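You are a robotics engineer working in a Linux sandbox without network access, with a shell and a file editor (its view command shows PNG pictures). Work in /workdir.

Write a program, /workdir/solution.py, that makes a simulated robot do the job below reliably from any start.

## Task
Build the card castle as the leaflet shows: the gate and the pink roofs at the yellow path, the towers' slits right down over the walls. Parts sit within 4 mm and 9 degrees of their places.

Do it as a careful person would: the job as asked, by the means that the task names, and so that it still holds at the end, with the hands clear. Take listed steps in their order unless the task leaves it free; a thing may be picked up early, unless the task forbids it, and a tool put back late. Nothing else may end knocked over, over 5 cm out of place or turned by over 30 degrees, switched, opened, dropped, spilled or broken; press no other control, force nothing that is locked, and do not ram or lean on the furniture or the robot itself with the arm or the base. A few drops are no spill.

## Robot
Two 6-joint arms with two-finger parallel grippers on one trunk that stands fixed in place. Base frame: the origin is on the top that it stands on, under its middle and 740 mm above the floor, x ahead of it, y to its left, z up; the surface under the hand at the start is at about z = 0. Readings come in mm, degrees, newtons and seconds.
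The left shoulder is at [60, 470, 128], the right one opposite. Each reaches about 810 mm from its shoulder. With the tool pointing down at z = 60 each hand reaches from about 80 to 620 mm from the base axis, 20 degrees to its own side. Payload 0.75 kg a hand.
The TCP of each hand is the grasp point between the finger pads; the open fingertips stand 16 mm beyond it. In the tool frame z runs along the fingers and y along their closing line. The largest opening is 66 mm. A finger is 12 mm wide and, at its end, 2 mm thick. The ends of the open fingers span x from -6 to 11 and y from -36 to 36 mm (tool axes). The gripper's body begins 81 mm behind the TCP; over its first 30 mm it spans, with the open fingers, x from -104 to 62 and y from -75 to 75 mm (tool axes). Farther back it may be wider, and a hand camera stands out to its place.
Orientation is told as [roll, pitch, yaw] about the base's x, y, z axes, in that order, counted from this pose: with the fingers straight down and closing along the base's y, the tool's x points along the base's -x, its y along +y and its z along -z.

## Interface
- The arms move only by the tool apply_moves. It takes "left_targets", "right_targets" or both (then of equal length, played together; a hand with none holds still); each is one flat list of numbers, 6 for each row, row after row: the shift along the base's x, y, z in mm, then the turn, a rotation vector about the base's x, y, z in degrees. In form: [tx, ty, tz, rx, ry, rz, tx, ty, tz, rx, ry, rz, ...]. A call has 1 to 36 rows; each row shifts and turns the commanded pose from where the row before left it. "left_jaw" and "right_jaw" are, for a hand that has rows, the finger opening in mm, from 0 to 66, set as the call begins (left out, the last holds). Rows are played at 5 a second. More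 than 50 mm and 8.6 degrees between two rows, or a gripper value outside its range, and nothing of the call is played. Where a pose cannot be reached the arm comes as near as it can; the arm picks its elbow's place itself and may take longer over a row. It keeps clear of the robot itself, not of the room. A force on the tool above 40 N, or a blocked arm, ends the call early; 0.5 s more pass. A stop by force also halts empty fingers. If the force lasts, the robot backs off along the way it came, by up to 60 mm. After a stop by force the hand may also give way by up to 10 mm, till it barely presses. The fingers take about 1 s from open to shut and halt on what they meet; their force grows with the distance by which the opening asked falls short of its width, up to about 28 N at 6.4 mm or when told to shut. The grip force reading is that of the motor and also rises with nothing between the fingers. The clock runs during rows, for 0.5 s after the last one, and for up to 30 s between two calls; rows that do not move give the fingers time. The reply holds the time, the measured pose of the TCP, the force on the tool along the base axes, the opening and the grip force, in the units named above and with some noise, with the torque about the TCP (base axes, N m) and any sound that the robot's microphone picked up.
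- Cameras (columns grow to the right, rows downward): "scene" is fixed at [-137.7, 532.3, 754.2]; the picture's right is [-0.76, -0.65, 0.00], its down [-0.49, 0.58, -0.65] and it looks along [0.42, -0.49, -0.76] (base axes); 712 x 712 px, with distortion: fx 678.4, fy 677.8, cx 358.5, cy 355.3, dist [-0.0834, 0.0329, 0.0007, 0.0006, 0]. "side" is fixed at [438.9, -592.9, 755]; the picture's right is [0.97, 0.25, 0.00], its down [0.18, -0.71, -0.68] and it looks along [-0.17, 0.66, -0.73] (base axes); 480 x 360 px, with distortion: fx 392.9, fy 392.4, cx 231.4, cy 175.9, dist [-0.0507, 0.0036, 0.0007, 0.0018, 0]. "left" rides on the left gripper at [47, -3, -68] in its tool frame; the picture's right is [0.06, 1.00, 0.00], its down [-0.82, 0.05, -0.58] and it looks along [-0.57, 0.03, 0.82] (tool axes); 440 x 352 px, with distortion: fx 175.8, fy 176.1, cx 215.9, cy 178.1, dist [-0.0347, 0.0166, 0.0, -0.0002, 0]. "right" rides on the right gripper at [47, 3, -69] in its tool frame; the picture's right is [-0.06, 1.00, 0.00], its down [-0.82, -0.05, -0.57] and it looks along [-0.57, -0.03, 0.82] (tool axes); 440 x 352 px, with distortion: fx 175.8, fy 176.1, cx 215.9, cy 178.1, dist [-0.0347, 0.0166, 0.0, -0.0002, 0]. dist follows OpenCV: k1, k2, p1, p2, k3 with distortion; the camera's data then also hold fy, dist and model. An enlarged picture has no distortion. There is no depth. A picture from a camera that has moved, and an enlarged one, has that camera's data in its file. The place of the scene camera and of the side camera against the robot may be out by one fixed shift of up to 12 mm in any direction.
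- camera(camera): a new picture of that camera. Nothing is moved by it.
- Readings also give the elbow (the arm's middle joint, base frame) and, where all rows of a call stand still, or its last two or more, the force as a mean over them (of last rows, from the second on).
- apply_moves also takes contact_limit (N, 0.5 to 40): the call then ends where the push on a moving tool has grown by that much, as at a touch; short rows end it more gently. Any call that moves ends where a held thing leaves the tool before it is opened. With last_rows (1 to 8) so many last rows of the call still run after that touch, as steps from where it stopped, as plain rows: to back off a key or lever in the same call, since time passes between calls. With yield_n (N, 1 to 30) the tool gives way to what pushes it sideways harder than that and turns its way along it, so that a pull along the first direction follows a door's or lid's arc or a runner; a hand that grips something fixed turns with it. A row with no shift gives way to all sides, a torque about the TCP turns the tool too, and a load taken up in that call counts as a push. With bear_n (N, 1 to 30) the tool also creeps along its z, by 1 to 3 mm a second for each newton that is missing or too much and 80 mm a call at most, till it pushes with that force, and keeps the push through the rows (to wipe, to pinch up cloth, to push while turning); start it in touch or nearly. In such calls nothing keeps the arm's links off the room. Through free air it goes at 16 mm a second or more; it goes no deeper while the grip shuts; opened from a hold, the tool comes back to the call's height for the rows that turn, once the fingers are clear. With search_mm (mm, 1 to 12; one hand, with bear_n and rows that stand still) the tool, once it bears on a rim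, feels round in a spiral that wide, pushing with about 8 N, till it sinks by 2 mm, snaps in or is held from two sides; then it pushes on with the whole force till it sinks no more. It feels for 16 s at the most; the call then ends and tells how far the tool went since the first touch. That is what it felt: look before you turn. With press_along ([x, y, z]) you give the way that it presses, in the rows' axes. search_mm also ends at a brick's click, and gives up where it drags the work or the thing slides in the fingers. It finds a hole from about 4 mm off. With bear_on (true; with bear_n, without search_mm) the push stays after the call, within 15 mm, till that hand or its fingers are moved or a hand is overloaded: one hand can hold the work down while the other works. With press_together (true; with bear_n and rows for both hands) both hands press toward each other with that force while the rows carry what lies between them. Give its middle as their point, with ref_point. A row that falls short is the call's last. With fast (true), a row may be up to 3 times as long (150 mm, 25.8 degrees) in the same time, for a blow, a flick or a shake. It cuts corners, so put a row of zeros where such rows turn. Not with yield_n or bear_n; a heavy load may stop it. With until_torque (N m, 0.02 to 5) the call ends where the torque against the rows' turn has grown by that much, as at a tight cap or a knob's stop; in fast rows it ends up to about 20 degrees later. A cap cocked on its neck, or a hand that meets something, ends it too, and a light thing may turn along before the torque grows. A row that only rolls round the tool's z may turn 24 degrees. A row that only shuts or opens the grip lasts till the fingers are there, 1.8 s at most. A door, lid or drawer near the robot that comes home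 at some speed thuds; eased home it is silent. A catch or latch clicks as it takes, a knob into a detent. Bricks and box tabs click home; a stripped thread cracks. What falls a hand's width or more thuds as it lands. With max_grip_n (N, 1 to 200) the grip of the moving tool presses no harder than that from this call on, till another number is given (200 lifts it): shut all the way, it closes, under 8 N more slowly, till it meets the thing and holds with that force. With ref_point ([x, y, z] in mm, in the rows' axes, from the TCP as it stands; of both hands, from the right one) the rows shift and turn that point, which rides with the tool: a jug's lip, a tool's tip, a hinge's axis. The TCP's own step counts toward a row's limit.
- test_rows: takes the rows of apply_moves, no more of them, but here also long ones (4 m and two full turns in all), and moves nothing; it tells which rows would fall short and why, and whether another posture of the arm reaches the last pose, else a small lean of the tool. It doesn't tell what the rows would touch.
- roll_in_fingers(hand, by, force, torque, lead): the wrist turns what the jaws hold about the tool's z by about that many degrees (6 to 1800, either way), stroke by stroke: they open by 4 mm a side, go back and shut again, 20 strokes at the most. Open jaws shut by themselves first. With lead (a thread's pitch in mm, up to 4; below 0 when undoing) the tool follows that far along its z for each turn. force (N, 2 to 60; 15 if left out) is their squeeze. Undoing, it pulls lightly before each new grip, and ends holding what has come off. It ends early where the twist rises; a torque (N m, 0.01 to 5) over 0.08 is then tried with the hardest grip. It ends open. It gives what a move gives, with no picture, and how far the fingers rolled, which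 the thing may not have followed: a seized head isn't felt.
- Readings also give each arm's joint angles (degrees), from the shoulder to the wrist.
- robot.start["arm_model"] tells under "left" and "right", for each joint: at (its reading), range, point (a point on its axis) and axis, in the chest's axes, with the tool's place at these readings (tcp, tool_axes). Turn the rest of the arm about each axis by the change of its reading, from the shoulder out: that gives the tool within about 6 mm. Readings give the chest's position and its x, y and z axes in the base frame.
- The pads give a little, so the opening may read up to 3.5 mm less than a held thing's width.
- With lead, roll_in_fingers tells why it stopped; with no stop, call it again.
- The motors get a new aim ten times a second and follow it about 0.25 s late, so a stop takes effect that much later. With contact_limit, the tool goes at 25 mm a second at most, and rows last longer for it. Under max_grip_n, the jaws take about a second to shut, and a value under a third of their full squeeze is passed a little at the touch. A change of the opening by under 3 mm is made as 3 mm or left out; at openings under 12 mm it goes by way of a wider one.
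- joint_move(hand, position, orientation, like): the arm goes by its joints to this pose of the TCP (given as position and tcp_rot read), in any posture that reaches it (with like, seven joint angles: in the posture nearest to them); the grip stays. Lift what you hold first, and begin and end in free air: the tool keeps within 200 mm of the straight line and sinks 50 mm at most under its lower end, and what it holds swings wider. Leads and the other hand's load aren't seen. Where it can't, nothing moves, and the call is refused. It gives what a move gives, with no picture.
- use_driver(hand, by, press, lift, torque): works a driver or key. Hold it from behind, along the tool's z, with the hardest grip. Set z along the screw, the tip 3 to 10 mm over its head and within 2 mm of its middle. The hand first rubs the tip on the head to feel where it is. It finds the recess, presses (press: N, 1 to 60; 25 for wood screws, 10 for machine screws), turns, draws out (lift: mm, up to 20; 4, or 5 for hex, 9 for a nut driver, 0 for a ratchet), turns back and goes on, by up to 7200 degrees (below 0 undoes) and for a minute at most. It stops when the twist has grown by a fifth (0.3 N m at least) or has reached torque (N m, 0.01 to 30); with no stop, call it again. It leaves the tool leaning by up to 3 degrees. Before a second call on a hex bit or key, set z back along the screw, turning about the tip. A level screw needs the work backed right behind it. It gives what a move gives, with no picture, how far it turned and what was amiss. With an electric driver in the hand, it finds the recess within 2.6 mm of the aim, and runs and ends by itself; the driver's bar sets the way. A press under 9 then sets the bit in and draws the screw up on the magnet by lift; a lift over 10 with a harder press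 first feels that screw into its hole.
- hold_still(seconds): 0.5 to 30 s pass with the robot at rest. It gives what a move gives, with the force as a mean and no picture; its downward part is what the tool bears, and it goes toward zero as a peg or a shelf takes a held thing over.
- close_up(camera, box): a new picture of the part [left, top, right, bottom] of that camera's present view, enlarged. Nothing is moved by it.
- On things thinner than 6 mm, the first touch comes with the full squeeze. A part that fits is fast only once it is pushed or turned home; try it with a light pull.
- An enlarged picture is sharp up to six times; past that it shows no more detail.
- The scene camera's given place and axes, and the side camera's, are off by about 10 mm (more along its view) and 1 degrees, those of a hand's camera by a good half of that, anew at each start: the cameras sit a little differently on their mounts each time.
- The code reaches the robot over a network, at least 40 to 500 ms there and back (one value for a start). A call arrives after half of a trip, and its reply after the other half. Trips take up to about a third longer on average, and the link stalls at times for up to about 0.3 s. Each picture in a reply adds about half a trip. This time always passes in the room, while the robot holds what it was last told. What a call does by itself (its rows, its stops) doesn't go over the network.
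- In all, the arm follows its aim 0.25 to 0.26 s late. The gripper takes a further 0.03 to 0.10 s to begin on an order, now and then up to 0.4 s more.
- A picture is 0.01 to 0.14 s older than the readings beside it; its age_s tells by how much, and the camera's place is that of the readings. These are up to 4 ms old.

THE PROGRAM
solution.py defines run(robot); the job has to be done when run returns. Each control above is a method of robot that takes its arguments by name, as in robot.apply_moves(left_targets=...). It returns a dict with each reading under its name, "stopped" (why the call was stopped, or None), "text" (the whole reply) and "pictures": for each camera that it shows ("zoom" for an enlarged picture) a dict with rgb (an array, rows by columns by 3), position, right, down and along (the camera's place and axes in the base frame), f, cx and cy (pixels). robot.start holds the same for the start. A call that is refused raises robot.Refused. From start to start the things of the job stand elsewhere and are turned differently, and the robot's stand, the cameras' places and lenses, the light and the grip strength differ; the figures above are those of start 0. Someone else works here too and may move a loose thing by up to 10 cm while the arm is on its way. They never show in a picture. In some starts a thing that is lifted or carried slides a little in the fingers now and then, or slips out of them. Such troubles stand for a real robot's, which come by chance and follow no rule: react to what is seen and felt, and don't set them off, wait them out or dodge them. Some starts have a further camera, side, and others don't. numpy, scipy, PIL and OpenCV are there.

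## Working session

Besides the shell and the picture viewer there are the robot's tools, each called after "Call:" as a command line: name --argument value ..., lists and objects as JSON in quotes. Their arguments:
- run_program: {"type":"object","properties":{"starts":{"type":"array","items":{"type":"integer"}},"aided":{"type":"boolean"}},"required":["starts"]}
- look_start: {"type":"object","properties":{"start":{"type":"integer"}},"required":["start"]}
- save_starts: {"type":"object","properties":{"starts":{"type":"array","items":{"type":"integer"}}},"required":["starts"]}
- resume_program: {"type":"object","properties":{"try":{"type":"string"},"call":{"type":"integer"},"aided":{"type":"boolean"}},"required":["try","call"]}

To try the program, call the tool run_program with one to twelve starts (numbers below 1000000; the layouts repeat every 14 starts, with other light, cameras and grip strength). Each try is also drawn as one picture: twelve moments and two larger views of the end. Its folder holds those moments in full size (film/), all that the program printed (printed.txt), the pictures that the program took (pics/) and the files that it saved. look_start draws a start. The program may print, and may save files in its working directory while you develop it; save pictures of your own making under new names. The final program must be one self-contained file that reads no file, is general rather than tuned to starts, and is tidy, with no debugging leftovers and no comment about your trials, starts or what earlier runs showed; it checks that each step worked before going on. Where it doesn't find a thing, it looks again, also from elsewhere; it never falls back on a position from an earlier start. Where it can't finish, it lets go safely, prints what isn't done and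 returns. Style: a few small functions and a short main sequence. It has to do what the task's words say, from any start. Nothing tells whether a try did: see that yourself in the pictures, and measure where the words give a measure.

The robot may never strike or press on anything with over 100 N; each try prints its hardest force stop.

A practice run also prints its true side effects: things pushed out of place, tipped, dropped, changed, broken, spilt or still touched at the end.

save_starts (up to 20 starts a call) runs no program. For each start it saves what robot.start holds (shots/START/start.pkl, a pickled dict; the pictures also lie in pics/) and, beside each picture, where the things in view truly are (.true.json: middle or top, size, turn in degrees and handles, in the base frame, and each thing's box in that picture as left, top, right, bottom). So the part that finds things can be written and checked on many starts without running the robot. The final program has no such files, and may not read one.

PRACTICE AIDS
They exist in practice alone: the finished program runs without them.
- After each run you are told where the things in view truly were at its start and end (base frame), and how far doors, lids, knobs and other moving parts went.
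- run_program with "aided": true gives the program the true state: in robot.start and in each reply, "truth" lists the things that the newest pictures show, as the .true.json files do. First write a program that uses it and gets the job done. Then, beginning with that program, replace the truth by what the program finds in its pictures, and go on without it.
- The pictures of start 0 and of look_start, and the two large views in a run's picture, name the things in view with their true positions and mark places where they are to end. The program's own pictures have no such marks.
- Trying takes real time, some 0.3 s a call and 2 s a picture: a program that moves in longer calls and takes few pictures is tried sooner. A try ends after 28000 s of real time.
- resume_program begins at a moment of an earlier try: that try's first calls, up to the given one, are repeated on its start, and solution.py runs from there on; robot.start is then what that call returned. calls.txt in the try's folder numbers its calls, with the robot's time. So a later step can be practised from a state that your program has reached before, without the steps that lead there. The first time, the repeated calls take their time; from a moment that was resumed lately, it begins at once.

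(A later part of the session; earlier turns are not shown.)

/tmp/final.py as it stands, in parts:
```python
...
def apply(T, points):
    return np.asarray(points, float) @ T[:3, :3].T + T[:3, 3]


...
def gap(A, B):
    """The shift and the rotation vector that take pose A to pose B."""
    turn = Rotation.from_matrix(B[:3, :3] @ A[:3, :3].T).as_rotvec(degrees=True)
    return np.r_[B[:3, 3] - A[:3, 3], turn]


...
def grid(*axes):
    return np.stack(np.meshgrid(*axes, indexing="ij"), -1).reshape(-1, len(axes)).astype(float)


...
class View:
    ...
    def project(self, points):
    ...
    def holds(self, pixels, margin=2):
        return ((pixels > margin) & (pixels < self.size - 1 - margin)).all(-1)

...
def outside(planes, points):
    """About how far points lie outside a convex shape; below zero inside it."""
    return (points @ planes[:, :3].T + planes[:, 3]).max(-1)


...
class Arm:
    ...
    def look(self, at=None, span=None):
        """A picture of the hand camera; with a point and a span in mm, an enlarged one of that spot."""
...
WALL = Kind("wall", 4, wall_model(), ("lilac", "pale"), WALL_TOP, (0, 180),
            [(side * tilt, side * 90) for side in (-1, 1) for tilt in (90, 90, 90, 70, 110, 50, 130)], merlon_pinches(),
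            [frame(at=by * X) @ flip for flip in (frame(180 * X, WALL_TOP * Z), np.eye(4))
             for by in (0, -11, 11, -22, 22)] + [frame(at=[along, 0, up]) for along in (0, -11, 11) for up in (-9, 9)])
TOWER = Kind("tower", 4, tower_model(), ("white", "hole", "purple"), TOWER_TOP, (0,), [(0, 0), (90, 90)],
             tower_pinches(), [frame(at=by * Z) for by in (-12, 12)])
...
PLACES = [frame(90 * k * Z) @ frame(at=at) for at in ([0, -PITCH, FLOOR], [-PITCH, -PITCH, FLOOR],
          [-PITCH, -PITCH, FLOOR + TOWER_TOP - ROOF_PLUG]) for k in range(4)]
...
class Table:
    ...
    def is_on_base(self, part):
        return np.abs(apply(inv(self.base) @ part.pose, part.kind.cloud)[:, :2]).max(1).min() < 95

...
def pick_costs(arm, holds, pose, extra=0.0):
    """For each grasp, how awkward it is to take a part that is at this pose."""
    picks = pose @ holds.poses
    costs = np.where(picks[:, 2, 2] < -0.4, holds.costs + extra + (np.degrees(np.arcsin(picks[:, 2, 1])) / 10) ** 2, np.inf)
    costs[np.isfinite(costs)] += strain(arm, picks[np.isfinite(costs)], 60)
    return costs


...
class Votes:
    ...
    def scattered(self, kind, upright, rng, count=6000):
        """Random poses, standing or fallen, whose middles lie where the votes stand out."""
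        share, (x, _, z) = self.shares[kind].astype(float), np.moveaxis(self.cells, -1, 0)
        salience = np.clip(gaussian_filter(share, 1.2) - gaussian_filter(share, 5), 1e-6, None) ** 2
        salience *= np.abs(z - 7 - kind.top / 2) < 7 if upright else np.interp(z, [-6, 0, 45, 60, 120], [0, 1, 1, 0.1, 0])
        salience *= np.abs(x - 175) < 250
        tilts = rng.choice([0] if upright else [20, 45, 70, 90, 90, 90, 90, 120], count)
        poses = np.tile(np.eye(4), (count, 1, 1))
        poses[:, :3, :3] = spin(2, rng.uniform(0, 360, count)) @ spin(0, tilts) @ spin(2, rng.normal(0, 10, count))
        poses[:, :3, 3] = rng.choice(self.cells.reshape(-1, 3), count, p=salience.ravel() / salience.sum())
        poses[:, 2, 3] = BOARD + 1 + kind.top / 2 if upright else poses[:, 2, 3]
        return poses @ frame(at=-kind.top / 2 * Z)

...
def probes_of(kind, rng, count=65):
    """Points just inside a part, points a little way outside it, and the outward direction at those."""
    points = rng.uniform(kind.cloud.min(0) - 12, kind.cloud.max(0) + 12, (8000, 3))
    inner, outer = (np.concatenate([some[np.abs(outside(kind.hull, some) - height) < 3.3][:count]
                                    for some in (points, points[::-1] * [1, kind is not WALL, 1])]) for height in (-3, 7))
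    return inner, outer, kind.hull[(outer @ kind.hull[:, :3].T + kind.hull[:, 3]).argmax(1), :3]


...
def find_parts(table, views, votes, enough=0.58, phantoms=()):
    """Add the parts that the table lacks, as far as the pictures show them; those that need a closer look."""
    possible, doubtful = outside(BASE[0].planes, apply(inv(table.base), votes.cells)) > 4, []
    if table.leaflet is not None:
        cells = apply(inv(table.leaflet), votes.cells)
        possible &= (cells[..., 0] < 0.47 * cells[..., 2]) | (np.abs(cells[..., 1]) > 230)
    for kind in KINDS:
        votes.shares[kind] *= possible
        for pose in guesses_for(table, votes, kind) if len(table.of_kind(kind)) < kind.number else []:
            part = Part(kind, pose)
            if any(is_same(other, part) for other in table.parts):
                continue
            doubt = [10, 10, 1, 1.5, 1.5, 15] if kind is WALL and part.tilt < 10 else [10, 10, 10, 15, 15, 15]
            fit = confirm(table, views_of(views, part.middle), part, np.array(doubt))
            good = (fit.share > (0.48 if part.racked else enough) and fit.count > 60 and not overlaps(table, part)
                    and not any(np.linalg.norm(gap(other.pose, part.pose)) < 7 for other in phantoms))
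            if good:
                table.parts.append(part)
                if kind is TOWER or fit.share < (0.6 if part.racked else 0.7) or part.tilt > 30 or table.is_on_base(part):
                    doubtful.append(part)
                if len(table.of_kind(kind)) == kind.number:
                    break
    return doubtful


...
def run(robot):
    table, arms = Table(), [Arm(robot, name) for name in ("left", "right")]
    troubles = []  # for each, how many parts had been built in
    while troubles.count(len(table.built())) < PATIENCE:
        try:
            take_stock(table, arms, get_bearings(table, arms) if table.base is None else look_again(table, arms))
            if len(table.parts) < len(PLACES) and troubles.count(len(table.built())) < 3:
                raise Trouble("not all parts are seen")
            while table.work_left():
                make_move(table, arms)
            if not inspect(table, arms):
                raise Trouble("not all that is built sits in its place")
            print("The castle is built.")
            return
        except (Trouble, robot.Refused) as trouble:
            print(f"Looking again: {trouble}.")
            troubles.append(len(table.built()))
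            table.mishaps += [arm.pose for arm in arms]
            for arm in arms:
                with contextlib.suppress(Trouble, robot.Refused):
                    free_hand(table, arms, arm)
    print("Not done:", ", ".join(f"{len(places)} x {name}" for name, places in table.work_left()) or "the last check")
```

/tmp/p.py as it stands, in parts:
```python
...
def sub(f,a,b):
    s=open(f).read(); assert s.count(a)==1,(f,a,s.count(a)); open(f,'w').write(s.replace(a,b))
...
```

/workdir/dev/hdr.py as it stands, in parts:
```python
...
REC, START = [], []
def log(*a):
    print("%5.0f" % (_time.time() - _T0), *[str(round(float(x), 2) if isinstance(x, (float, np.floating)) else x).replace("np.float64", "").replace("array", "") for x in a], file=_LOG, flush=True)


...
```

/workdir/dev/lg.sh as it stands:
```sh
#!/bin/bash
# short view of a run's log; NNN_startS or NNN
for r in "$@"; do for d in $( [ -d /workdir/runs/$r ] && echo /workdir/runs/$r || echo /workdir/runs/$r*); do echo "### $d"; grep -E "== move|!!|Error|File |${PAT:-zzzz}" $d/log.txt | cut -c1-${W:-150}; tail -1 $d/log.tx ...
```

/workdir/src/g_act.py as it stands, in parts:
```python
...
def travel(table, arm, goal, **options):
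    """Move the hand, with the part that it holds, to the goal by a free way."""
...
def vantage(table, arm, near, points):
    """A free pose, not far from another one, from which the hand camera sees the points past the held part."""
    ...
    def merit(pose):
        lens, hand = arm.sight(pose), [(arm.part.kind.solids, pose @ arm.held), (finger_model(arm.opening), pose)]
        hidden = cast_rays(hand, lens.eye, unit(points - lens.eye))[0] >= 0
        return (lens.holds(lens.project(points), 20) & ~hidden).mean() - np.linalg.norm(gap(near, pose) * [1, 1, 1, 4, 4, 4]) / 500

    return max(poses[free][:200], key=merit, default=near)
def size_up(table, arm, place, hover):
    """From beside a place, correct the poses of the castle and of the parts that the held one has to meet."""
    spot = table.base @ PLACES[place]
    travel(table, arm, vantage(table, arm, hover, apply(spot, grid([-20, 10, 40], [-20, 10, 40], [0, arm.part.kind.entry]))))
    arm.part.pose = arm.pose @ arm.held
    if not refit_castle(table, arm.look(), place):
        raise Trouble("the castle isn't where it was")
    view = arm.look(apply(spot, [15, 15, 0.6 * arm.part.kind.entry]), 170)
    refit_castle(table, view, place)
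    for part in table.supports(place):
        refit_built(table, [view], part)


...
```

```bash
cd /workdir; cat > /tmp/e.py <<'E'
exec(open('/tmp/p.py').read())
sub('src/f_plan.py','''    costs = np.where(picks[:, 2, 2] < -0.4, holds.costs + extra + (np.degrees(np.arcsin(picks[:, 2, 1])) / 10) ** 2, np.inf)
''','''    askew = np.degrees(np.arcsin(np.clip(picks[:, 2, 1], -1, 1)))
    costs = np.where(picks[:, 2, 2] < -0.4, holds.costs + extra + (askew / 10) ** 2, np.inf)
''')
sub('src/f_see.py','''        salience *= np.abs(z - 7 - kind.top / 2) < 7 if upright else np.interp(z, [-6, 0, 45, 60, 120], [0, 1, 1, 0.1, 0])
        salience *= np.abs(x - 175) < 250
''','''        level = np.abs(z - 7 - kind.top / 2) < 7 if upright else np.interp(z, [-6, 0, 45, 60, 120], [0, 1, 1, 0.1, 0])
        salience *= level * (np.abs(x - 175) < 250)
''')
sub('src/f_see.py','''    inner, outer = (np.concatenate([some[np.abs(outside(kind.hull, some) - height) < 3.3][:count]
                                    for some in (points, points[::-1] * [1, kind is not WALL, 1])]) for height in (-3, 7))
''','''    clouds = points, points[::-1] * [1, kind is not WALL, 1]
    inner, outer = (np.concatenate([some[np.abs(outside(kind.hull, some) - height) < 3.3][:count] for some in clouds])
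                    for height in (-3, 7))
''')
sub('src/f_see.py','''                if kind is TOWER or fit.share < (0.6 if part.racked else 0.7) or part.tilt > 30 or table.is_on_base(part):
''','''                faint = fit.share < (0.6 if part.racked else 0.7)
                if faint or kind is TOWER or part.tilt > 30 or table.is_on_base(part):
''')
sub('src/g_act.py','''        return (lens.holds(lens.project(points), 20) & ~hidden).mean() - np.linalg.norm(gap(near, pose) * [1, 1, 1, 4, 4, 4]) / 500
''','''        detour = np.linalg.norm(gap(near, pose) * [1, 1, 1, 4, 4, 4])
        return (lens.holds(lens.project(points), 20) & ~hidden).mean() - detour / 500
''')
sub('src/g_act.py','''    spot = table.base @ PLACES[place]
    travel(table, arm, vantage(table, arm, hover, apply(spot, grid([-20, 10, 40], [-20, 10, 40], [0, arm.part.kind.entry]))))
''','''    site, entry = table.base @ PLACES[place], arm.part.kind.entry
    travel(table, arm, vantage(table, arm, hover, apply(site, grid([-20, 10, 40], [-20, 10, 40], [0, entry]))))
''')
sub('src/g_act.py','''arm.look(apply(spot, [15, 15, 0.6 * arm.part.kind.entry]), 170)''','''arm.look(apply(site, [15, 15, 0.6 * entry]), 170)''')
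sub('src/h_main.py','''        except (Trouble, robot.Refused) as trouble:
            print(f"Looking again: {trouble}.")
            log("!! TROUBLE", trouble, len(REC))
''','''        except (Trouble, robot.Refused, ValueError) as trouble:  # the last comes from pictures that show too little
            print(f"Looking again: {trouble}.")
            log("!! TROUBLE", trouble, len(REC), __import__("traceback").format_exc() * isinstance(trouble, ValueError))
''')
sub('src/h_main.py','''contextlib.suppress(Trouble, robot.Refused):
                    free_hand''','''contextlib.suppress(Trouble, robot.Refused, ValueError):
                    free_hand''')
E
python3 /tmp/e.py; python3 dev/final.py /tmp/final.py; dev/mk.sh dev/x6.py; cat src/e_calib.py src/a_geom.py
```

```text
1935 lines
2030 solution.py


# ---------------------------------------------------------------- finding out where cameras and hands truly are

def calibrate_camera(arm):
    """Find the hand camera's place on the gripper from the outline of the fingertips; whether they were seen."""
    view, fingers = arm.look(apply(arm.pose, [0, 0, 12]), 110), finger_model(arm.opening)
    view.pose, view.hand = arm.told_mount, []
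    view.colour[..., 1:] = 0
    light = view.colour[..., 0].copy()
    points, out = outline(view, fingers, np.eye(4))[:2]
    shifts = grid(np.arange(-18, 19, 1.5), np.arange(-15, 16, 1.5), np.arange(-27, 28, 1.5))
    pixels = view.project(points + shifts[:, None])
    contrast = np.clip(view.sample(pixels + 5 * out, light) - view.sample(pixels - 5 * out, light), -0.6, 0.6)
    fit = max((fit_model([view], fingers, np.eye(4), [5, 5, 5, 0.5, 0.5, 0.5], reaches=(10, 6, 4, 3),
                         start=frame(at=shift)) for shift in shifts[np.argsort(-contrast.sum(1))[:6]]),
              key=lambda fit: fit.count)
    log("fingers", arm.name, gap(np.eye(4), fit.pose), fit.share, fit.count)
    if fit.share > 0.8:
        arm.mount = inv(fit.pose) @ arm.told_mount
    return fit.share > 0.8


def calibrate_colours(arm, views):
    """Take the colour cast out of the arm's pictures, going by the table's grey, and see what its fingers hide."""
    colours = np.concatenate([view.colour[:150:4, ::4].reshape(-1, 3) for view in views])
    tints = colours[colours[:, 0] > 4.3, 1:]
    usual = np.median(tints, axis=0)
    for radius in (0.15, 0.1, 0.06, 0.04, 0.04, 0.04):
        usual = tints[np.linalg.norm(tints - usual, axis=1) < radius].mean(0)
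    arm.cast = np.clip(usual - np.mean(PAINTS["table"][:2], axis=0), -0.16, 0.16)
    for view in views:
        view.colour[..., 1:] -= arm.cast
    bright = np.percentile([view.colour[1:-1, 1:-1, 0] for view in views], 85, axis=0) > 4.55
    arm.clear = cv2.erode(np.pad(bright.astype(np.float32), 1), np.ones((7, 7)))


def find_base(view):
    """The base as one picture shows it, turned by some multiple of 90 degrees; None if it isn't seen."""
    cells = grid(np.arange(-40, 481, 4), np.arange(-320, 321, 4), [FLOOR])
    pixels = view.project(cells)
    green = view.sample(pixels, likeness(view.colour, "green")) * view.holds(pixels)
    green, best = green.reshape(131, 161).astype(np.float32), (0.0, None)
    square = grid(np.arange(-140, 141, 4), np.arange(-140, 141, 4), [0])
    for turn in range(0, 90, 3):
        ring = np.abs(square @ spin(2, turn)).max(1).reshape(71, 71)
        pattern = np.select([ring < 50, ring < 86, ring < 99, ring < 112], [-0.5, 0.3, 1, -0.8]).astype(np.float32)
        _, score, _, (column, row) = cv2.minMaxLoc(cv2.filter2D(green, -1, pattern, borderType=cv2.BORDER_CONSTANT))
        if score > best[0]:
            best = score, frame(turn * Z, cells[row * 161 + column] * [1, 1, 0])
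    if best[0] < 200:
        return None
    fit = fit_model([view], BASE, best[1], [30, 30, 30, 8, 8, 8], reaches=(14, 10, 6, 4, 3))
    return fit if fit.share > 0.5 and fit.count > 120 else None


def calibrate_arms(arms, views):
    """Find the joints' offsets with which all pictures agree on one base, and return the base's pose."""
    seen = [(view, fit) for view in views for fit in [find_base(view)] if fit]
    if len(seen) < 6:
        raise Trouble("the base isn't seen")
    first = min((fit.pose for _, fit in seen), key=lambda T: sum(np.abs(T - f.pose).sum() for _, f in seen))
    first = frame(heading(first[:, 0]) * Z, first[:3, 3] * [1, 1, 0])
    marks = []
    for view, fit in seen:
        quarters = np.round(wrap(heading(first[:, 0]) - heading(fit.pose[:, 0])) / 90)
        spread = 4 * np.linalg.inv(fit.firmness + 1e-4 * np.eye(6)) + np.diag([0.3, 0.3, 0.3, 0.1, 0.1, 0.1]) ** 2
        marks.append((view, fit.pose @ frame(90 * quarters * Z), np.linalg.cholesky(np.linalg.inv(spread)).T))
    mounts = [arm.mount for arm in arms]
    doubt = np.r_[[3] * 6 + [0.5] * 3 + [0.4] * 3, [3] * 6 + [0.5] * 3 + [0.4] * 3, 99, 99, 0.5, 99]

    def misfit(values):
        base = nudged(first, np.r_[values[24:27], 0, 0, values[27]])
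        for arm, mount, own in zip(arms, mounts, values[:24].reshape(2, 12)):
            arm.offsets, arm.mount = own[:6], frame(own[9:], own[6:9]) @ mount
        misses = [weight @ gap(found, view.pose @ inv(camera_pose(view)) @ base) for view, found, weight in marks]
        return np.r_[np.concatenate(misses), values / doubt], base

    values = least_squares(lambda values: misfit(values)[0], np.zeros(28), loss="soft_l1", max_nfev=25).x
    values = least_squares(lambda values: misfit(values)[0], values, loss="cauchy", f_scale=2, max_nfev=8).x
    misses, base = misfit(values)
    log("calibration", len(views), len(seen), values.round(1), np.abs(misses[:-28]).reshape(-1, 6).max(1).round(1))
    for view in views:
        view.pose = camera_pose(view)
        view.hand = [(view.hand[0][0], view.pose @ inv(view.arm.mount))]
    return path_first(base, views)


def camera_pose(view):
    return tool_pose(view.arm.side, view.joints + view.arm.offsets) @ view.arm.mount


def path_first(base, views):
    """The base's pose with -y toward its yellow path."""
    path = grid([-12, 0, 12], [-92, -85, -78], [FLOOR])
    turned = [base @ frame(90 * k * Z) for k in range(4)]
    return max(turned, key=lambda T: sum(likeness(v.sample(v.project(apply(T, path))), "yellow").sum() for v in views))
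import contextlib
import itertools

import cv2
import numpy as np
from scipy.ndimage import gaussian_filter, map_coordinates
from scipy.optimize import least_squares
from scipy.spatial import ConvexHull, cKDTree
from scipy.spatial.transform import Rotation

# ---------------------------------------------------------------- geometry (mm, degrees)

X, Y, Z = np.eye(3)


def unit(v):
    return v / np.maximum(np.linalg.norm(v, axis=-1, keepdims=True), 1e-9)


def frame(turn=(0, 0, 0), at=(0, 0, 0)):
    """A 4 x 4 pose from a rotation (matrix or rotation vector) and a place."""
    T = np.eye(4)
    T[:3, :3] = turn if np.ndim(turn) == 2 else cv2.Rodrigues(np.radians(np.asarray(turn, float)))[0]
    T[:3, 3] = at
    return T


def inv(T):
    return np.linalg.inv(T)


def apply(T, points):
    return np.asarray(points, float) @ T[:3, :3].T + T[:3, 3]


def shifted(T, by):
    return frame(at=by) @ T


def gap(A, B):
    """The shift and the rotation vector that take pose A to pose B."""
    turn = Rotation.from_matrix(B[:3, :3] @ A[:3, :3].T).as_rotvec(degrees=True)
    return np.r_[B[:3, 3] - A[:3, 3], turn]


def nudged(T, step):
    return frame(frame(step[3:])[:3, :3] @ T[:3, :3], T[:3, 3] + step[:3])


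def angle(a, b):
    return np.degrees(np.arccos(np.clip(unit(a) @ unit(b), -1, 1)))


def heading(v):
    return np.degrees(np.arctan2(v[1], v[0]))


def wrap(a):
    return (a + 180) % 360 - 180


def grid(*axes):
    return np.stack(np.meshgrid(*axes, indexing="ij"), -1).reshape(-1, len(axes)).astype(float)
```

Call:
run_program --starts '[127,133,128,129,130,131,132,134,135,136]'

```text
start 127: the program ran to its end; ended at 1026 s after 733 calls; force stops 0; side effects: none; picture: runs/048_start127/film.png
truly, at the start (base frame, mm): castle base middle [210.0, -4.0, 10.0], turned -92.0 degrees; gate wall middle [55.0, 200.0, 38.0], turned -90.0 degrees; slit tower middle [239.0, 270.0, 54.0], turned -45.0 degrees; pink tower roof middle [44.0, -201.0, 39.0], turned 79.0 degrees; castle wall middle [100.0, 200.0, 38.0], turned -90.0 degrees; slit tower middle [257.0, 141.0, 54.0], turned 93.0 degrees; pink tower roof middle [153.0, -305.0, 39.0], turned -18.0 degrees; castle wall middle [145.0, 200.0, 38.0], turned -90.0 degrees; slit tower middle [309.0, -152.0, 22.0], turned 158.0 degrees; blue tower roof middle [28.0, -286.0, 39.0], turned 79.0 degrees; castle wall middle [10.0, 200.0, 38.0], turned -90.0 degrees; slit tower middle [307.0, -312.0, 44.0], turned -93.0 degrees; blue tower roof middle [133.0, -218.0, 39.0], turned 79.0 degrees; castle leaflet middle [443.0, -105.0, 133.0], turned -94.0 degrees; tower board middle [125.0, -260.0, 3.0], turned -101.0 degrees; coin chute middle [330.0, -695.0, 46.0], turned -180.0 degrees
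truly, at the end (base frame, mm): castle base middle [210.0, -4.0, 10.0], turned -92.0 degrees; gate wall middle [145.0, -2.0, 44.0], turned -92.0 degrees; slit tower middle [277.0, 59.0, 60.0], turned 179.0 degrees; pink tower roof middle [148.0, 62.0, 130.0], turned 66.0 degrees; castle wall middle [213.0, 61.0, 44.0], turned -2.0 degrees; slit tower middle [273.0, -71.0, 60.0], turned 88.0 degrees; pink tower roof middle [144.0, -68.0, 130.0], turned -60.0 degrees; castle wall middle [275.0, -7.0, 44.0], turned -92.0 degrees; slit tower middle [148.0, 63.0, 60.0], turned -92.0 degrees; blue tower roof middle [277.0, 58.0, 130.0], turned 11.0 degrees; castle wall middle [209.0, -69.0, 44.0], turned -2.0 degrees; slit tower middle [144.0, -67.0, 60.0], turned -1.0 degrees; blue tower roof middle [273.0, -71.0, 130.0], turned 75.0 degrees; castle leaflet middle [443.0, -105.0, 133.0], turned -94.0 degrees; tower board middle [125.0, -260.0, 3.0], turned -101.0 degrees; wall board middle [124.0, 200.0, 10.0], turned -90.0 degrees
The castle is built.

start 133: the program ran to its end; ended at 1018 s after 747 calls; force stops 0; side effects: none; picture: runs/048_start133/film.png
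truly, at the start (base frame, mm): castle base middle [192.0, 28.0, 10.0], turned 79.0 degrees; gate wall middle [245.0, -200.0, 38.0], turned 90.0 degrees; slit tower middle [101.0, -330.0, 48.0], turned 141.0 degrees; pink tower roof middle [299.0, 231.0, 39.0], turned -49.0 degrees; castle wall middle [200.0, -200.0, 38.0], turned 90.0 degrees; slit tower middle [37.0, -135.0, 54.0], turned -165.0 degrees; pink tower roof middle [178.0, 326.0, 39.0], turned 26.0 degrees; castle wall middle [155.0, -200.0, 38.0], turned 90.0 degrees; slit tower middle [43.0, 233.0, 54.0], turned -164.0 degrees; blue tower roof middle [284.0, 319.0, 39.0], turned 40.0 degrees; castle wall middle [290.0, -200.0, 38.0], turned 90.0 degrees; slit tower middle [-42.0, 274.0, 22.0], turned -97.0 degrees; blue tower roof middle [171.0, 227.0, 39.0], turned -92.0 degrees; tower board middle [173.0, 270.0, 3.0], turned 88.0 degrees; wall board middle [175.0, -200.0, 10.0], turned 90.0 degrees
truly, at the end (base frame, mm): castle base middle [192.0, 28.0, 10.0], turned 79.0 degrees; gate wall middle [256.0, 15.0, 44.0], turned 79.0 degrees; slit tower middle [244.0, -48.0, 60.0], turned 79.0 degrees; pink tower roof middle [244.0, -47.0, 130.0], turned 92.0 degrees; castle wall middle [128.0, 40.0, 44.0], turned 79.0 degrees; slit tower middle [268.0, 80.0, 60.0], turned 168.0 degrees; pink tower roof middle [269.0, 80.0, 130.0], turned 23.0 degrees; castle wall middle [205.0, 92.0, 44.0], turned -11.0 degrees; slit tower middle [141.0, 105.0, 60.0], turned -100.0 degrees; blue tower roof middle [116.0, -23.0, 130.0], turned 23.0 degrees; castle wall middle [180.0, -35.0, 44.0], turned -11.0 degrees; slit tower middle [116.0, -23.0, 60.0], turned -11.0 degrees; blue tower roof middle [141.0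, 105.0, 130.0], turned -112.0 degrees; tower board middle [173.0, 270.0, 3.0], turned 88.0 degrees; wall board middle [175.0, -200.0, 10.0], turned 90.0 degrees
The castle is built.

start 128: the program ran to its end; ended at 1335 s after 915 calls; force stops 0; side effects: none; picture: runs/048_start128/film.png
truly, at the start (base frame, mm): castle base middle [160.0, -30.0, 10.0], turned -90.0 degrees; gate wall middle [40.0, 216.0, 38.0], turned -95.0 degrees; slit tower middle [211.0, 283.0, 54.0], turned -130.0 degrees; pink tower roof middle [7.0, -214.0, 39.0], turned 101.0 degrees; castle wall middle [85.0, 212.0, 38.0], turned -95.0 degrees; slit tower middle [138.0, 78.0, 33.0], turned -8.0 degrees; pink tower roof middle [135.0, -324.0, 39.0], turned 130.0 degrees; castle wall middle [130.0, 208.0, 38.0], turned -95.0 degrees; slit tower middle [211.0, -174.0, 54.0], turned -111.0 degrees; blue tower roof middle [25.0, -323.0, 39.0], turned 20.0 degrees; castle wall middle [-5.0, 220.0, 38.0], turned -95.0 degrees; slit tower middle [318.0, -292.0, 22.0], turned -86.0 degrees; blue tower roof middle [129.0, -187.0, 39.0], turned -76.0 degrees; tower board middle [110.0, -258.0, 3.0], turned -89.0 degrees; coin chute middle [330.0, -695.0, 46.0], turned -180.0 degrees; castle leaflet middle [438.0, -56.0, 133.0], turned -83.0 degrees
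truly, at the end (base frame, mm): castle base middle [160.0, -30.0, 10.0], turned -90.0 degrees; gate wall middle [95.0, -29.0, 44.0], turned -90.0 degrees; slit tower middle [95.0, 35.0, 60.0], turned -91.0 degrees; pink tower roof middle [96.0, 35.0, 130.0], turned 108.0 degrees; castle wall middle [160.0, 35.0, 44.0], turned 0.0 degrees; slit tower middle [225.0, 35.0, 60.0], turned 180.0 degrees; pink tower roof middle [96.0, -95.0, 130.0], turned 97.0 degrees; castle wall middle [225.0, -31.0, 44.0], turned -89.0 degrees; slit tower middle [225.0, -95.0, 60.0], turned 87.0 degrees; blue tower roof middle [225.0, 35.0, 130.0], turned -139.0 degrees; castle wall middle [160.0, -95.0, 44.0], turned 0.0 degrees; slit tower middle [95.0, -95.0, 60.0], turned 1.0 degrees; blue tower roof middle [225.0, -95.0, 130.0], turned -113.0 degrees; castle leaflet middle [438.0, -56.0, 133.0], turned -83.0 degrees; tower board middle [110.0, -258.0, 3.0], turned -89.0 degrees; wall board middle [110.0, 210.0, 10.0], turned -95.0 degrees
Looking again: out of reach.
The castle is built.

start 129: the program ran to its end; ended at 1100 s after 753 calls; force stops 0; side effects: none; picture: runs/048_start129/film.png
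truly, at the start (base frame, mm): castle base middle [201.0, -26.0, 10.0], turned -92.0 degrees; gate wall middle [44.0, 218.0, 38.0], turned -93.0 degrees; slit tower middle [201.0, 281.0, 54.0], turned -106.0 degrees; pink tower roof middle [36.0, -179.0, 39.0], turned -73.0 degrees; castle wall middle [89.0, 216.0, 38.0], turned -93.0 degrees; slit tower middle [209.0, 144.0, 54.0], turned 170.0 degrees; pink tower roof middle [142.0, -301.0, 39.0], turned 83.0 degrees; castle wall middle [134.0, 214.0, 38.0], turned -93.0 degrees; slit tower middle [248.0, -195.0, 54.0], turned 52.0 degrees; blue tower roof middle [26.0, -288.0, 39.0], turned -60.0 degrees; castle wall middle [-1.0, 220.0, 38.0], turned -93.0 degrees; slit tower middle [273.0, -325.0, 54.0], turned 22.0 degrees; blue tower roof middle [152.0, -215.0, 39.0], turned 83.0 degrees; tower board middle [147.0, -258.0, 3.0], turned -97.0 degrees; castle leaflet middle [443.0, -65.0, 133.0], turned -90.0 degrees; coin chute middle [330.0, -695.0, 46.0], turned -180.0 degrees
truly, at the end (base frame, mm): castle base middle [201.0, -26.0, 10.0], turned -92.0 degrees; gate wall middle [136.0, -24.0, 44.0], turned -92.0 degrees; slit tower middle [138.0, 41.0, 60.0], turned -92.0 degrees; pink tower roof middle [138.0, 40.0, 130.0], turned -66.0 degrees; castle wall middle [204.0, 38.0, 44.0], turned -2.0 degrees; slit tower middle [268.0, 36.0, 60.0], turned 179.0 degrees; pink tower roof middle [135.0, -89.0, 130.0], turned 87.0 degrees; castle wall middle [266.0, -30.0, 44.0], turned -92.0 degrees; slit tower middle [264.0, -94.0, 60.0], turned 87.0 degrees; blue tower roof middle [268.0, 36.0, 130.0], turned -129.0 degrees; castle wall middle [199.0, -91.0, 44.0], turned -2.0 degrees; slit tower middle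 [134.0, -89.0, 60.0], turned -1.0 degrees; blue tower roof middle [263.0, -94.0, 130.0], turned 41.0 degrees; castle leaflet middle [443.0, -65.0, 133.0], turned -90.0 degrees; tower board middle [147.0, -258.0, 3.0], turned -97.0 degrees; wall board middle [114.0, 215.0, 10.0], turned -93.0 degrees
Looking again: a pink roof isn't where it was.
The castle is built.

start 130: the program ran to its end; ended at 1157 s after 688 calls; force stops 0; side effects: none; picture: runs/048_start130/film.png
truly, at the start (base frame, mm): castle base middle [182.0, 39.0, 10.0], turned -89.0 degrees; gate wall middle [35.0, 258.0, 38.0], turned -94.0 degrees; slit tower middle [160.0, 359.0, 50.0], turned -141.0 degrees; pink tower roof middle [3.0, -152.0, 39.0], turned -32.0 degrees; castle wall middle [80.0, 255.0, 38.0], turned -94.0 degrees; slit tower middle [232.0, 218.0, 54.0], turned 59.0 degrees; pink tower roof middle [117.0, -260.0, 39.0], turned 84.0 degrees; castle wall middle [125.0, 252.0, 38.0], turned -94.0 degrees; slit tower middle [244.0, -189.0, 54.0], turned -57.0 degrees; blue tower roof middle [2.0, -288.0, 39.0], turned -18.0 degrees; castle wall middle [-10.0, 262.0, 38.0], turned -94.0 degrees; slit tower middle [186.0, -257.0, 54.0], turned -103.0 degrees; blue tower roof middle [125.0, -120.0, 36.0], turned -176.0 degrees; coin chute middle [330.0, -645.0, 46.0], turned -180.0 degrees; tower board middle [122.0, -217.0, 3.0], turned -96.0 degrees; green coin tube middle [208.0, -752.0, 35.0], turned 90.0 degrees
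truly, at the end (base frame, mm): castle base middle [182.0, 39.0, 10.0], turned -89.0 degrees; gate wall middle [117.0, 38.0, 44.0], turned -89.0 degrees; slit tower middle [116.0, 103.0, 60.0], turned -89.0 degrees; pink tower roof middle [116.0, 103.0, 130.0], turned -52.0 degrees; castle wall middle [181.0, 104.0, 44.0], turned 1.0 degrees; slit tower middle [246.0, 105.0, 60.0], turned -179.0 degrees; pink tower roof middle [118.0, -27.0, 130.0], turned 37.0 degrees; castle wall middle [247.0, 41.0, 44.0], turned -89.0 degrees; slit tower middle [118.0, -27.0, 60.0], turned 1.0 degrees; blue tower roof middle [248.0, -25.0, 130.0], turned -42.0 degrees; castle wall middle [184.0, -26.0, 44.0], turned 1.0 degrees; slit tower middle [248.0, -25.0, 60.0], turned 92.0 degrees; blue tower roof middle [246.0, 105.0, 130.0], turned -171.0 degrees; tower board middle [122.0, -217.0, 3.0], turned -96.0 degrees; wall board middle [105.0, 253.0, 10.0], turned -94.0 degrees; castle leaflet middle [498.0, -4.0, 133.0], turned -81.0 degrees
The castle is built.

start 131: the program ran to its end; ended at 1959 s after 1186 calls; force stops 0; side effects: none; picture: runs/048_start131/film.png
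truly, at the start (base frame, mm): castle base middle [166.0, 21.0, 10.0], turned -87.0 degrees; gate wall middle [54.0, 255.0, 38.0], turned -85.0 degrees; slit tower middle [189.0, 336.0, 54.0], turned 81.0 degrees; pink tower roof middle [13.0, -168.0, 39.0], turned 106.0 degrees; castle wall middle [99.0, 259.0, 38.0], turned -85.0 degrees; slit tower middle [195.0, 246.0, 54.0], turned 18.0 degrees; pink tower roof middle [136.0, -308.0, 36.0], turned 5.0 degrees; castle wall middle [144.0, 263.0, 38.0], turned -85.0 degrees; slit tower middle [320.0, -85.0, 22.0], turned 100.0 degrees; blue tower roof middle [-8.0, -290.0, 39.0], turned 96.0 degrees; castle wall middle [10.0, 251.0, 38.0], turned -85.0 degrees; slit tower middle [217.0, -368.0, 22.0], turned 3.0 degrees; blue tower roof middle [125.0, -167.0, 39.0], turned 90.0 degrees; castle leaflet middle [470.0, -90.0, 133.0], turned -85.0 degrees; tower board middle [125.0, -210.0, 3.0], turned -90.0 degrees; coin chute middle [330.0, -645.0, 46.0], turned -180.0 degrees
truly, at the end (base frame, mm): castle base middle [166.0, 21.0, 10.0], turned -87.0 degrees; gate wall middle [101.0, 18.0, 44.0], turned -87.0 degrees; slit tower middle [227.0, 89.0, 60.0], turned -177.0 degrees; pink tower roof middle [98.0, 82.0, 130.0], turned 107.0 degrees; castle wall middle [231.0, 26.0, 44.0], turned -87.0 degrees; slit tower middle [234.0, -40.0, 60.0], turned 91.0 degrees; pink tower roof middle [105.0, -47.0, 130.0], turned -97.0 degrees; castle wall middle [163.0, 86.0, 44.0], turned 3.0 degrees; slit tower middle [105.0, -47.0, 60.0], turned 4.0 degrees; blue tower roof middle [227.0, 89.0, 130.0], turned 42.0 degrees; castle wall middle [171.0, -43.0, 44.0], turned 3.0 degrees; slit tower middle [98.0, 82.0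, 60.0], turned -87.0 degrees; blue tower roof middle [234.0, -41.0, 130.0], turned 85.0 degrees; castle leaflet middle [470.0, -90.0, 133.0], turned -85.0 degrees; wall board middle [124.0, 261.0, 10.0], turned -85.0 degrees; tower board middle [125.0, -210.0, 3.0], turned -90.0 degrees
Looking again: the tower sits badly in the fingers.
Looking again: no gate can be taken.
Looking again: a tower isn't where it was.
The castle is built.

start 132: the program ran to its end; ended at 986 s after 712 calls; force stops 0; side effects: none; picture: runs/048_start132/film.png
truly, at the start (base frame, mm): castle base middle [166.0, 26.0, 10.0], turned -90.0 degrees; gate wall middle [74.0, 264.0, 38.0], turned -90.0 degrees; slit tower middle [217.0, 312.0, 54.0], turned 156.0 degrees; pink tower roof middle [20.0, -148.0, 39.0], turned -84.0 degrees; castle wall middle [119.0, 264.0, 38.0], turned -90.0 degrees; slit tower middle [209.0, 192.0, 54.0], turned -135.0 degrees; pink tower roof middle [140.0, -248.0, 39.0], turned 82.0 degrees; castle wall middle [164.0, 264.0, 38.0], turned -90.0 degrees; slit tower middle [258.0, -146.0, 54.0], turned 157.0 degrees; blue tower roof middle [16.0, -285.0, 36.0], turned 112.0 degrees; castle wall middle [29.0, 265.0, 38.0], turned -90.0 degrees; slit tower middle [256.0, -259.0, 54.0], turned -142.0 degrees; blue tower roof middle [153.0, -163.0, 39.0], turned 82.0 degrees; coin chute middle [330.0, -645.0, 46.0], turned 180.0 degrees; tower board middle [147.0, -205.0, 3.0], turned -98.0 degrees; wall board middle [144.0, 264.0, 10.0], turned -90.0 degrees
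truly, at the end (base frame, mm): castle base middle [166.0, 26.0, 10.0], turned -90.0 degrees; gate wall middle [101.0, 26.0, 44.0], turned -91.0 degrees; slit tower middle [231.0, 90.0, 60.0], turned 179.0 degrees; pink tower roof middle [102.0, 90.0, 130.0], turned -87.0 degrees; castle wall middle [165.0, 91.0, 44.0], turned 0.0 degrees; slit tower middle [102.0, 91.0, 60.0], turned -90.0 degrees; pink tower roof middle [101.0, -40.0, 130.0], turned 59.0 degrees; castle wall middle [231.0, 24.0, 44.0], turned -91.0 degrees; slit tower middle [231.0, -40.0, 60.0], turned 90.0 degrees; blue tower roof middle [231.0, 89.0, 130.0], turned 22.0 degrees; castle wall middle [165.0, -39.0, 44.0], turned 0.0 degrees; slit tower middle [101.0, -39.0, 60.0], turned 0.0 degrees; blue tower roof middle [231.0, -40.0, 130.0], turned 84.0 degrees; castle leaflet middle [455.0, 47.0, 133.0], turned -78.0 degrees; wall board middle [144.0, 264.0, 10.0], turned -90.0 degrees; tower board middle [147.0, -205.0, 3.0], turned -98.0 degrees
The castle is built.

start 134: the program ran to its end; ended at 1183 s after 718 calls; force stops 0; side effects: none; picture: runs/048_start134/film.png
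truly, at the start (base frame, mm): castle base middle [169.0, -32.0, 10.0], turned -93.0 degrees; gate wall middle [77.0, 184.0, 38.0], turned -87.0 degrees; slit tower middle [236.0, 327.0, 48.0], turned -120.0 degrees; pink tower roof middle [6.0, -196.0, 39.0], turned 75.0 degrees; castle wall middle [122.0, 187.0, 38.0], turned -87.0 degrees; slit tower middle [216.0, 168.0, 54.0], turned -19.0 degrees; pink tower roof middle [166.0, -272.0, 39.0], turned 96.0 degrees; castle wall middle [167.0, 189.0, 38.0], turned -87.0 degrees; slit tower middle [235.0, -191.0, 54.0], turned 2.0 degrees; blue tower roof middle [-17.0, -288.0, 36.0], turned -43.0 degrees; castle wall middle [32.0, 182.0, 38.0], turned -87.0 degrees; slit tower middle [248.0, -318.0, 54.0], turned 156.0 degrees; blue tower roof middle [143.0, -200.0, 39.0], turned -97.0 degrees; tower board middle [137.0, -263.0, 3.0], turned -93.0 degrees; castle leaflet middle [485.0, -133.0, 133.0], turned -109.0 degrees; coin chute middle [330.0, -695.0, 46.0], turned -180.0 degrees
truly, at the end (base frame, mm): castle base middle [169.0, -32.0, 10.0], turned -93.0 degrees; gate wall middle [104.0, -29.0, 44.0], turned -93.0 degrees; slit tower middle [237.0, 29.0, 60.0], turned 177.0 degrees; pink tower roof middle [109.0, 36.0, 130.0], turned 65.0 degrees; castle wall middle [173.0, 32.0, 44.0], turned -4.0 degrees; slit tower middle [108.0, 36.0, 60.0], turned -93.0 degrees; pink tower roof middle [101.0, -93.0, 130.0], turned 64.0 degrees; castle wall middle [234.0, -35.0, 44.0], turned -93.0 degrees; slit tower middle [101.0, -93.0, 60.0], turned -3.0 degrees; blue tower roof middle [231.0, -101.0, 130.0], turned -68.0 degrees; castle wall middle [166.0, -97.0, 44.0], turned -3.0 degrees; slit tower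 middle [230.0, -101.0, 60.0], turned 88.0 degrees; blue tower roof middle [237.0, 29.0, 130.0], turned -170.0 degrees; castle leaflet middle [485.0, -133.0, 133.0], turned -109.0 degrees; tower board middle [137.0, -263.0, 3.0], turned -93.0 degrees; wall board middle [146.0, 188.0, 10.0], turned -87.0 degrees
The castle is built.

start 135: the program ran to its end; ended at 974 s after 682 calls; force stops 0; side effects: none; picture: runs/048_start135/film.png
truly, at the start (base frame, mm): castle base middle [181.0, 2.0, 10.0], turned -93.0 degrees; gate wall middle [87.0, 210.0, 38.0], turned -87.0 degrees; slit tower middle [198.0, 372.0, 48.0], turned -21.0 degrees; pink tower roof middle [21.0, -141.0, 39.0], turned 20.0 degrees; castle wall middle [132.0, 213.0, 38.0], turned -87.0 degrees; slit tower middle [265.0, 186.0, 54.0], turned 48.0 degrees; pink tower roof middle [136.0, -275.0, 39.0], turned 81.0 degrees; castle wall middle [177.0, 215.0, 38.0], turned -87.0 degrees; slit tower middle [275.0, -210.0, 54.0], turned 21.0 degrees; blue tower roof middle [-17.0, -263.0, 36.0], turned 0.0 degrees; castle wall middle [42.0, 208.0, 38.0], turned -87.0 degrees; slit tower middle [213.0, -270.0, 54.0], turned -101.0 degrees; blue tower roof middle [150.0, -190.0, 39.0], turned 81.0 degrees; coin chute middle [330.0, -645.0, 46.0], turned -180.0 degrees; green coin tube middle [208.0, -752.0, 35.0], turned 90.0 degrees; tower board middle [143.0, -232.0, 3.0], turned -99.0 degrees
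truly, at the end (base frame, mm): castle base middle [181.0, 2.0, 10.0], turned -93.0 degrees; gate wall middle [116.0, 6.0, 44.0], turned -93.0 degrees; slit tower middle [249.0, 63.0, 60.0], turned 176.0 degrees; pink tower roof middle [120.0, 69.0, 130.0], turned 22.0 degrees; castle wall middle [185.0, 67.0, 44.0], turned -3.0 degrees; slit tower middle [120.0, 70.0, 60.0], turned -93.0 degrees; pink tower roof middle [114.0, -60.0, 130.0], turned 86.0 degrees; castle wall middle [246.0, 0.0, 44.0], turned -93.0 degrees; slit tower middle [113.0, -60.0, 60.0], turned -2.0 degrees; blue tower roof middle [250.0, 63.0, 130.0], turned -41.0 degrees; castle wall middle [178.0, -63.0, 44.0], turned -3.0 degrees; slit tower middle [243.0, -66.0, 60.0], turned 88.0 degrees; blue tower roof middle [243.0, -65.0, 130.0], turned 81.0 degrees; castle leaflet middle [503.0, -87.0, 133.0], turned -76.0 degrees; tower board middle [143.0, -233.0, 3.0], turned -99.0 degrees; wall board middle [157.0, 214.0, 10.0], turned -87.0 degrees
The castle is built.

start 136: the program ran to its end; ended at 1339 s after 827 calls; force stops 0; side effects: none; picture: runs/048_start136/film.png
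truly, at the start (base frame, mm): castle base middle [184.0, -7.0, 10.0], turned -91.0 degrees; gate wall middle [87.0, 215.0, 38.0], turned -94.0 degrees; slit tower middle [236.0, 273.0, 54.0], turned 144.0 degrees; pink tower roof middle [0.0, -174.0, 36.0], turned -8.0 degrees; castle wall middle [132.0, 211.0, 38.0], turned -94.0 degrees; slit tower middle [217.0, 152.0, 54.0], turned -13.0 degrees; pink tower roof middle [145.0, -345.0, 39.0], turned -26.0 degrees; castle wall middle [177.0, 208.0, 38.0], turned -94.0 degrees; slit tower middle [224.0, -122.0, 31.0], turned 7.0 degrees; blue tower roof middle [14.0, -282.0, 39.0], turned 0.0 degrees; castle wall middle [42.0, 218.0, 38.0], turned -94.0 degrees; slit tower middle [226.0, -305.0, 54.0], turned -118.0 degrees; blue tower roof middle [148.0, -222.0, 39.0], turned 85.0 degrees; castle leaflet middle [461.0, -93.0, 133.0], turned -96.0 degrees; wall board middle [157.0, 210.0, 10.0], turned -94.0 degrees; coin chute middle [330.0, -695.0, 46.0], turned -180.0 degrees
truly, at the end (base frame, mm): castle base middle [184.0, -7.0, 10.0], turned -92.0 degrees; gate wall middle [118.0, -6.0, 44.0], turned -92.0 degrees; slit tower middle [121.0, 60.0, 60.0], turned -92.0 degrees; pink tower roof middle [121.0, 60.0, 130.0], turned -12.0 degrees; castle wall middle [185.0, 58.0, 44.0], turned -1.0 degrees; slit tower middle [117.0, -70.0, 60.0], turned -1.0 degrees; pink tower roof middle [117.0, -70.0, 130.0], turned -55.0 degrees; castle wall middle [249.0, -9.0, 44.0], turned -91.0 degrees; slit tower middle [250.0, 56.0, 60.0], turned 178.0 degrees; blue tower roof middle [250.0, 56.0, 130.0], turned -62.0 degrees; castle wall middle [181.0, -71.0, 44.0], turned -2.0 degrees; slit tower middle [247.0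, -74.0, 60.0], turned 88.0 degrees; blue tower roof middle [247.0, -74.0, 130.0], turned 87.0 degrees; castle leaflet middle [461.0, -93.0, 133.0], turned -96.0 degrees; wall board middle [157.0, 210.0, 10.0], turned -94.0 degrees; tower board middle [144.0, -264.0, 3.0], turned -95.0 degrees
Looking again: the pink roof didn't stay where it was put.
The castle is built.
```

```bash
cd /workdir; PAT='barred|study' W=170 dev/lg.sh 048_start131 | head -70
```

```text
### /workdir/runs/048_start131
  235 study wall [  8. 251.  40.] [ 0.48 -0.17  0.65  0.16 -0.26 -0.  ] 0.84 #0 #1 #2
  254 study wall [ 53. 255.  39.] [ 1.44 -0.72  1.35 -0.3  -1.05  0.19] 0.91 #3 #4 #5
  272 study tower [194. 247.  53.] [ 1.2  -0.36  1.56  0.27 -0.75  0.19] 0.87 #6 #7 #8
  289 study tower [187. 338.  53.] [ 1.   -0.42  0.94 -0.31 -0.6  -0.09] 0.87 #9 #10 #11
  305 study tower [ 221. -366.   23.] [-0.66 -0.31  0.28  0.44  0.55 -0.03] 0.91 #12 #13 #14
  319 study tower [320. -82.  22.] [-0.8  -0.28  1.31 -0.72  0.43  0.25] 0.86 #15 #16 #17
  341 == move gate [ 53. 255.  39.] 0 [101.  19.  12.] left 1.57 -35.0 138
  381 == move wall [ 97. 260.  37.] 2 [231.  26.  12.] left 0.02 -20.0 178
  417 == move wall [142. 264.  36.] 3 [161.  87.  12.] left 2.69 -15.0 221
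  450 == move wall [  8. 251.  40.] 1 [170. -43.  13.] left 4.64 -40.0 259
  487 == move tower [187. 338.  53.] 7 [227.  91.  12.] left 0.01 -20.0 299
  553 == move tower [194. 247.  53.] 6 [234. -39.  12.] left 0.11 -25.0 362
  625 == move tower [ 221. -366.   23.] 4 [96. 82. 13.] right 6.53 -55.0 429
  707 == move tower [320. -82.  22.] None [ 240. -469.   22.] right 19.8 -105.0 491
  734 study tower [ 273. -436.   22.] [-2.77  2.24  0.51 -5.84 -4.76  0.01] 0.9 #324 #325 #326
  736 == move tower [ 273. -436.   22.] 5 [105. -47.  14.] right 15.81 40.0 524
  819 !! TROUBLE the tower sits badly in the fingers 585 
 1041 study tower [ 286. -326.   48.] [-2.29 -1.55  0.77  0.01 -0.17 -7.48] 0.98 #397 #398 #399
 1062 study wall [231.  51.  45.] [-9.05 20.65 -5.8  -2.02  9.2   0.31] 0.78 #403 #404 #405
 1073 study tower [42. 69. 51.] [-1.15 -0.33 -0.64  4.16 -0.24 -3.5 ] 0.75 #409 #410 #411
 1106 study wall [74. 10. 38.] [ 0.33  0.   -0.56 -0.19 -0.33  0.07] 0.88 #415 #416 #417
 1118 == move tower [42. 69. 51.] None [318. 271.  22.] left 30.04 -105.0 680
 1176 study tower [310. 319.  20.] [  -7.44    1.34   -1.23    1.3  -111.23    0.31] 0.82 #424 #425 #426
 1180 barred [([58.,  6., 64.])]
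 1184 !! TROUBLE no gate can be taken 713 
 1256 study wall [247. 270.   9.] [ 0.7   0.34 -0.3  -0.28 -0.48  0.03] 0.84 #440 #441 #442
 1258 == move gate [247. 270.   9.] 0 [101.  19.  12.] left 11.64 -50.0 775
 1303 == move tower [ 286. -326.   48.] 5 [105. -47.  14.] right 0.88 -35.0 819
 1363 == move tower [310. 319.  20.] None [330. 282.   0.] left 1.96 -45.0 878
 1367 !! TROUBLE a tower isn't where it was 880 
 1433 study tower [332. 321.  20.] [ 0.15  0.83 -2.16  1.78  0.87  0.03] 0.92 #557 #558 #559
 1434 == move tower [332. 321.  20.] 4 [97. 84. 12.] left 4.92 -45.0 942
 1515 == move blue roof [ 127. -166.   40.] 10 [235. -38.  99.] right 0.03 -25.0 1011
 1545 == move blue roof [  -4. -290.   40.] 11 [227.  91.  99.] right 2.28 -45.0 1051
 1599 == move pink roof [ 140. -305.   39.] 9 [106. -47. 101.] right 1.71 -30.0 1108
 1633 == move pink roof [  16. -167.   42.] 8 [ 98.  83. 100.] right 3.26 -45.0 1148
 1666    built gate 0 [ 0.05  0.03 -0.   -0.    0.08 -0.04] None
```

```bash
cd /workdir; for r in 048_start128 048_start136 048_start129; do echo "## $r"; grep -B9 -A2 '!!' runs/$r/log.txt | cut -c1-190; done; cat dev/oor.py; python3 dev/oor.py 048_start128 047_start114
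```

```text
## 048_start128
  925 refit gate [0.   0.04 0.01 0.   0.12 0.11] 0.58 [45] #489 #490
  925    built gate 0 [-0.03  0.06 -0.16  0.02  0.02  0.04] None
  925 costs [(([  30., -321.]), [(6.4)])]
  926 barred [([  33., -319.,   31.])]
  926 costs [(([  30., -321.]), [(8.7)])]
  927 == move blue roof [  30. -321.   39.] 11 [230.  38. 103.] right 8.66 -55.0 711
  928 refit blue roof [ 0.5  -0.56  0.27 -1.65  0.3   0.15] 0.89 [77] #491
  932 refit blue roof [ 0.17  0.14  0.16  2.27 -1.43  4.97] 0.81 [127] #492
  936 gripped 50.2 5.2 [-1.3  -0.95  0.95  0.04  0.2   0.57]
  939 !! TROUBLE out of reach 724 
  959 refit blue roof [ 0.41  0.15 -0.12  0.63 -0.05  0.14] 0.96 [132] #493
  968 base [ 0.21  0.31  0.46  0.02 -0.03  0.04] 0.78 171 #494
## 048_start136
  909    built gate 0 [ 0.1   0.02  0.01  0.17  0.18 -0.06] None
  910 costs [(([  -5., -176.]), [30])]
  917 == move pink roof [  -5. -176.   38.] None [ 127. -282.    9.] right 8.05 -65.0 706
  920 refit pink roof [ 1.36  1.27  0.3   0.93 -2.78  0.96] 0.75 [126] #534
  921 refit pink roof [-0.32  0.37  0.56  0.26 -0.42 -0.01] 0.91 [175] #535
  924 gripped 50.1 6.4 [-0.76 -1.26  0.66 -0.46  0.06  0.03]
  932 refit pink roof [ 4.55  0.18  0.34 -0.49 -2.67  0.11] 0.8 [109] #536
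  941 refit pink roof [-0.11  0.   -0.02 -0.06  0.19  0.36] 0.76 [104] #537
  954 study pink roof [ 119. -282.   41.] [ 2.81  1.5   0.69  2.81 -7.53  2.44] 0.3 #538 #539 #540
  954 !! TROUBLE the pink roof didn't stay where it was put 734 
  957 base [-0.09 -0.15 -0.18 -0.11  0.07  0.03] 0.84 176 #541
  957 base [-0.02 -0.06 -0.05 -0.02  0.02 -0.  ] 0.84 174 #542
## 048_start129
  770 refit wall [-0.23  0.23 -0.1  -0.44 -0.1   0.15] 0.48 [11] #447 #448
  770    built wall 2 [ 0.23  0.2   0.1  -0.05  0.46 -0.07] None
  770 refit wall [-0.    0.13  0.08 -0.66  0.04  0.03] 0.9 [113] #449 #450
  770    built wall 1 [ 0.08 -0.14  0.27  0.   -0.05 -0.11] None
  770 refit gate [ 0.06  0.   -0.02 -0.13  0.01 -0.21] 0.71 [48] #451 #452
  770    built gate 0 [ 0.01 -0.02  0.01  0.15  0.01 -0.09] None
  771 costs [(([  44., -179.]), [(1.4), (1.1)]), (([ 150., -300.]), [(0.8), (0.2)])]
  772 == move pink roof [ 150. -300.   39.] 9 [142. -89. 100.] right 0.15 -30.0 620
  774 refit pink roof [13.82  3.94 -2.39  1.41  0.09  3.23] 0.08 [9] #453
  774 !! TROUBLE a pink roof isn't where it was 622 
  779 base [-0.11 -0.13  0.3  -0.   -0.12  0.05] 0.79 154 #454
  779 base [ 0.02  0.07  0.07  0.   -0.05  0.01] 0.79 154 #455
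exec(open('/workdir/dev/env.py').read())
import re
for run in sys.argv[1:]:
  for f in sorted(glob.glob(f'/workdir/runs/{run}*/log.pkl')):
    d=pickle.load(open(f,'rb'))
    for k,(n,kw,r) in enumerate(d['rec']):
        if n=='apply_moves' and ('out of reach' in r['text'] or r['stopped']):
            h='left' if 'left_targets' in kw else 'right'
            print(f.split('/')[-2],k,h,len(kw[h+'_targets'])//6,r[h+'_position'],r[h+'_joint angles'],r[h+'_gripper_width'],'|',r['stopped'] or [l for l in r['text'].split('\n') if 'out of reach' in l][0][:200])
048_start128 722 right 4 [40.2, -323.9, 71.1] [76.8, 8.8, 0.0, 132.0, 15.3, 93.5, -160.8] 50.2 | right hand out of reach, approached as far as the arm can: row 4 (row 4: the arm would meet the robot's body; short by 5.0 mm and 0.0 degrees)
047_start114 615 right 6 [39.8, -324.7, 56.6] [73.6, 10.7, 0.0, 133.8, 17.7, 89.9, -161.8] 65.9 | right hand out of reach, approached as far as the arm can: row 5 (row 5: the arm would meet the robot's body; short by 8.0 mm and 0.0 degrees)
```

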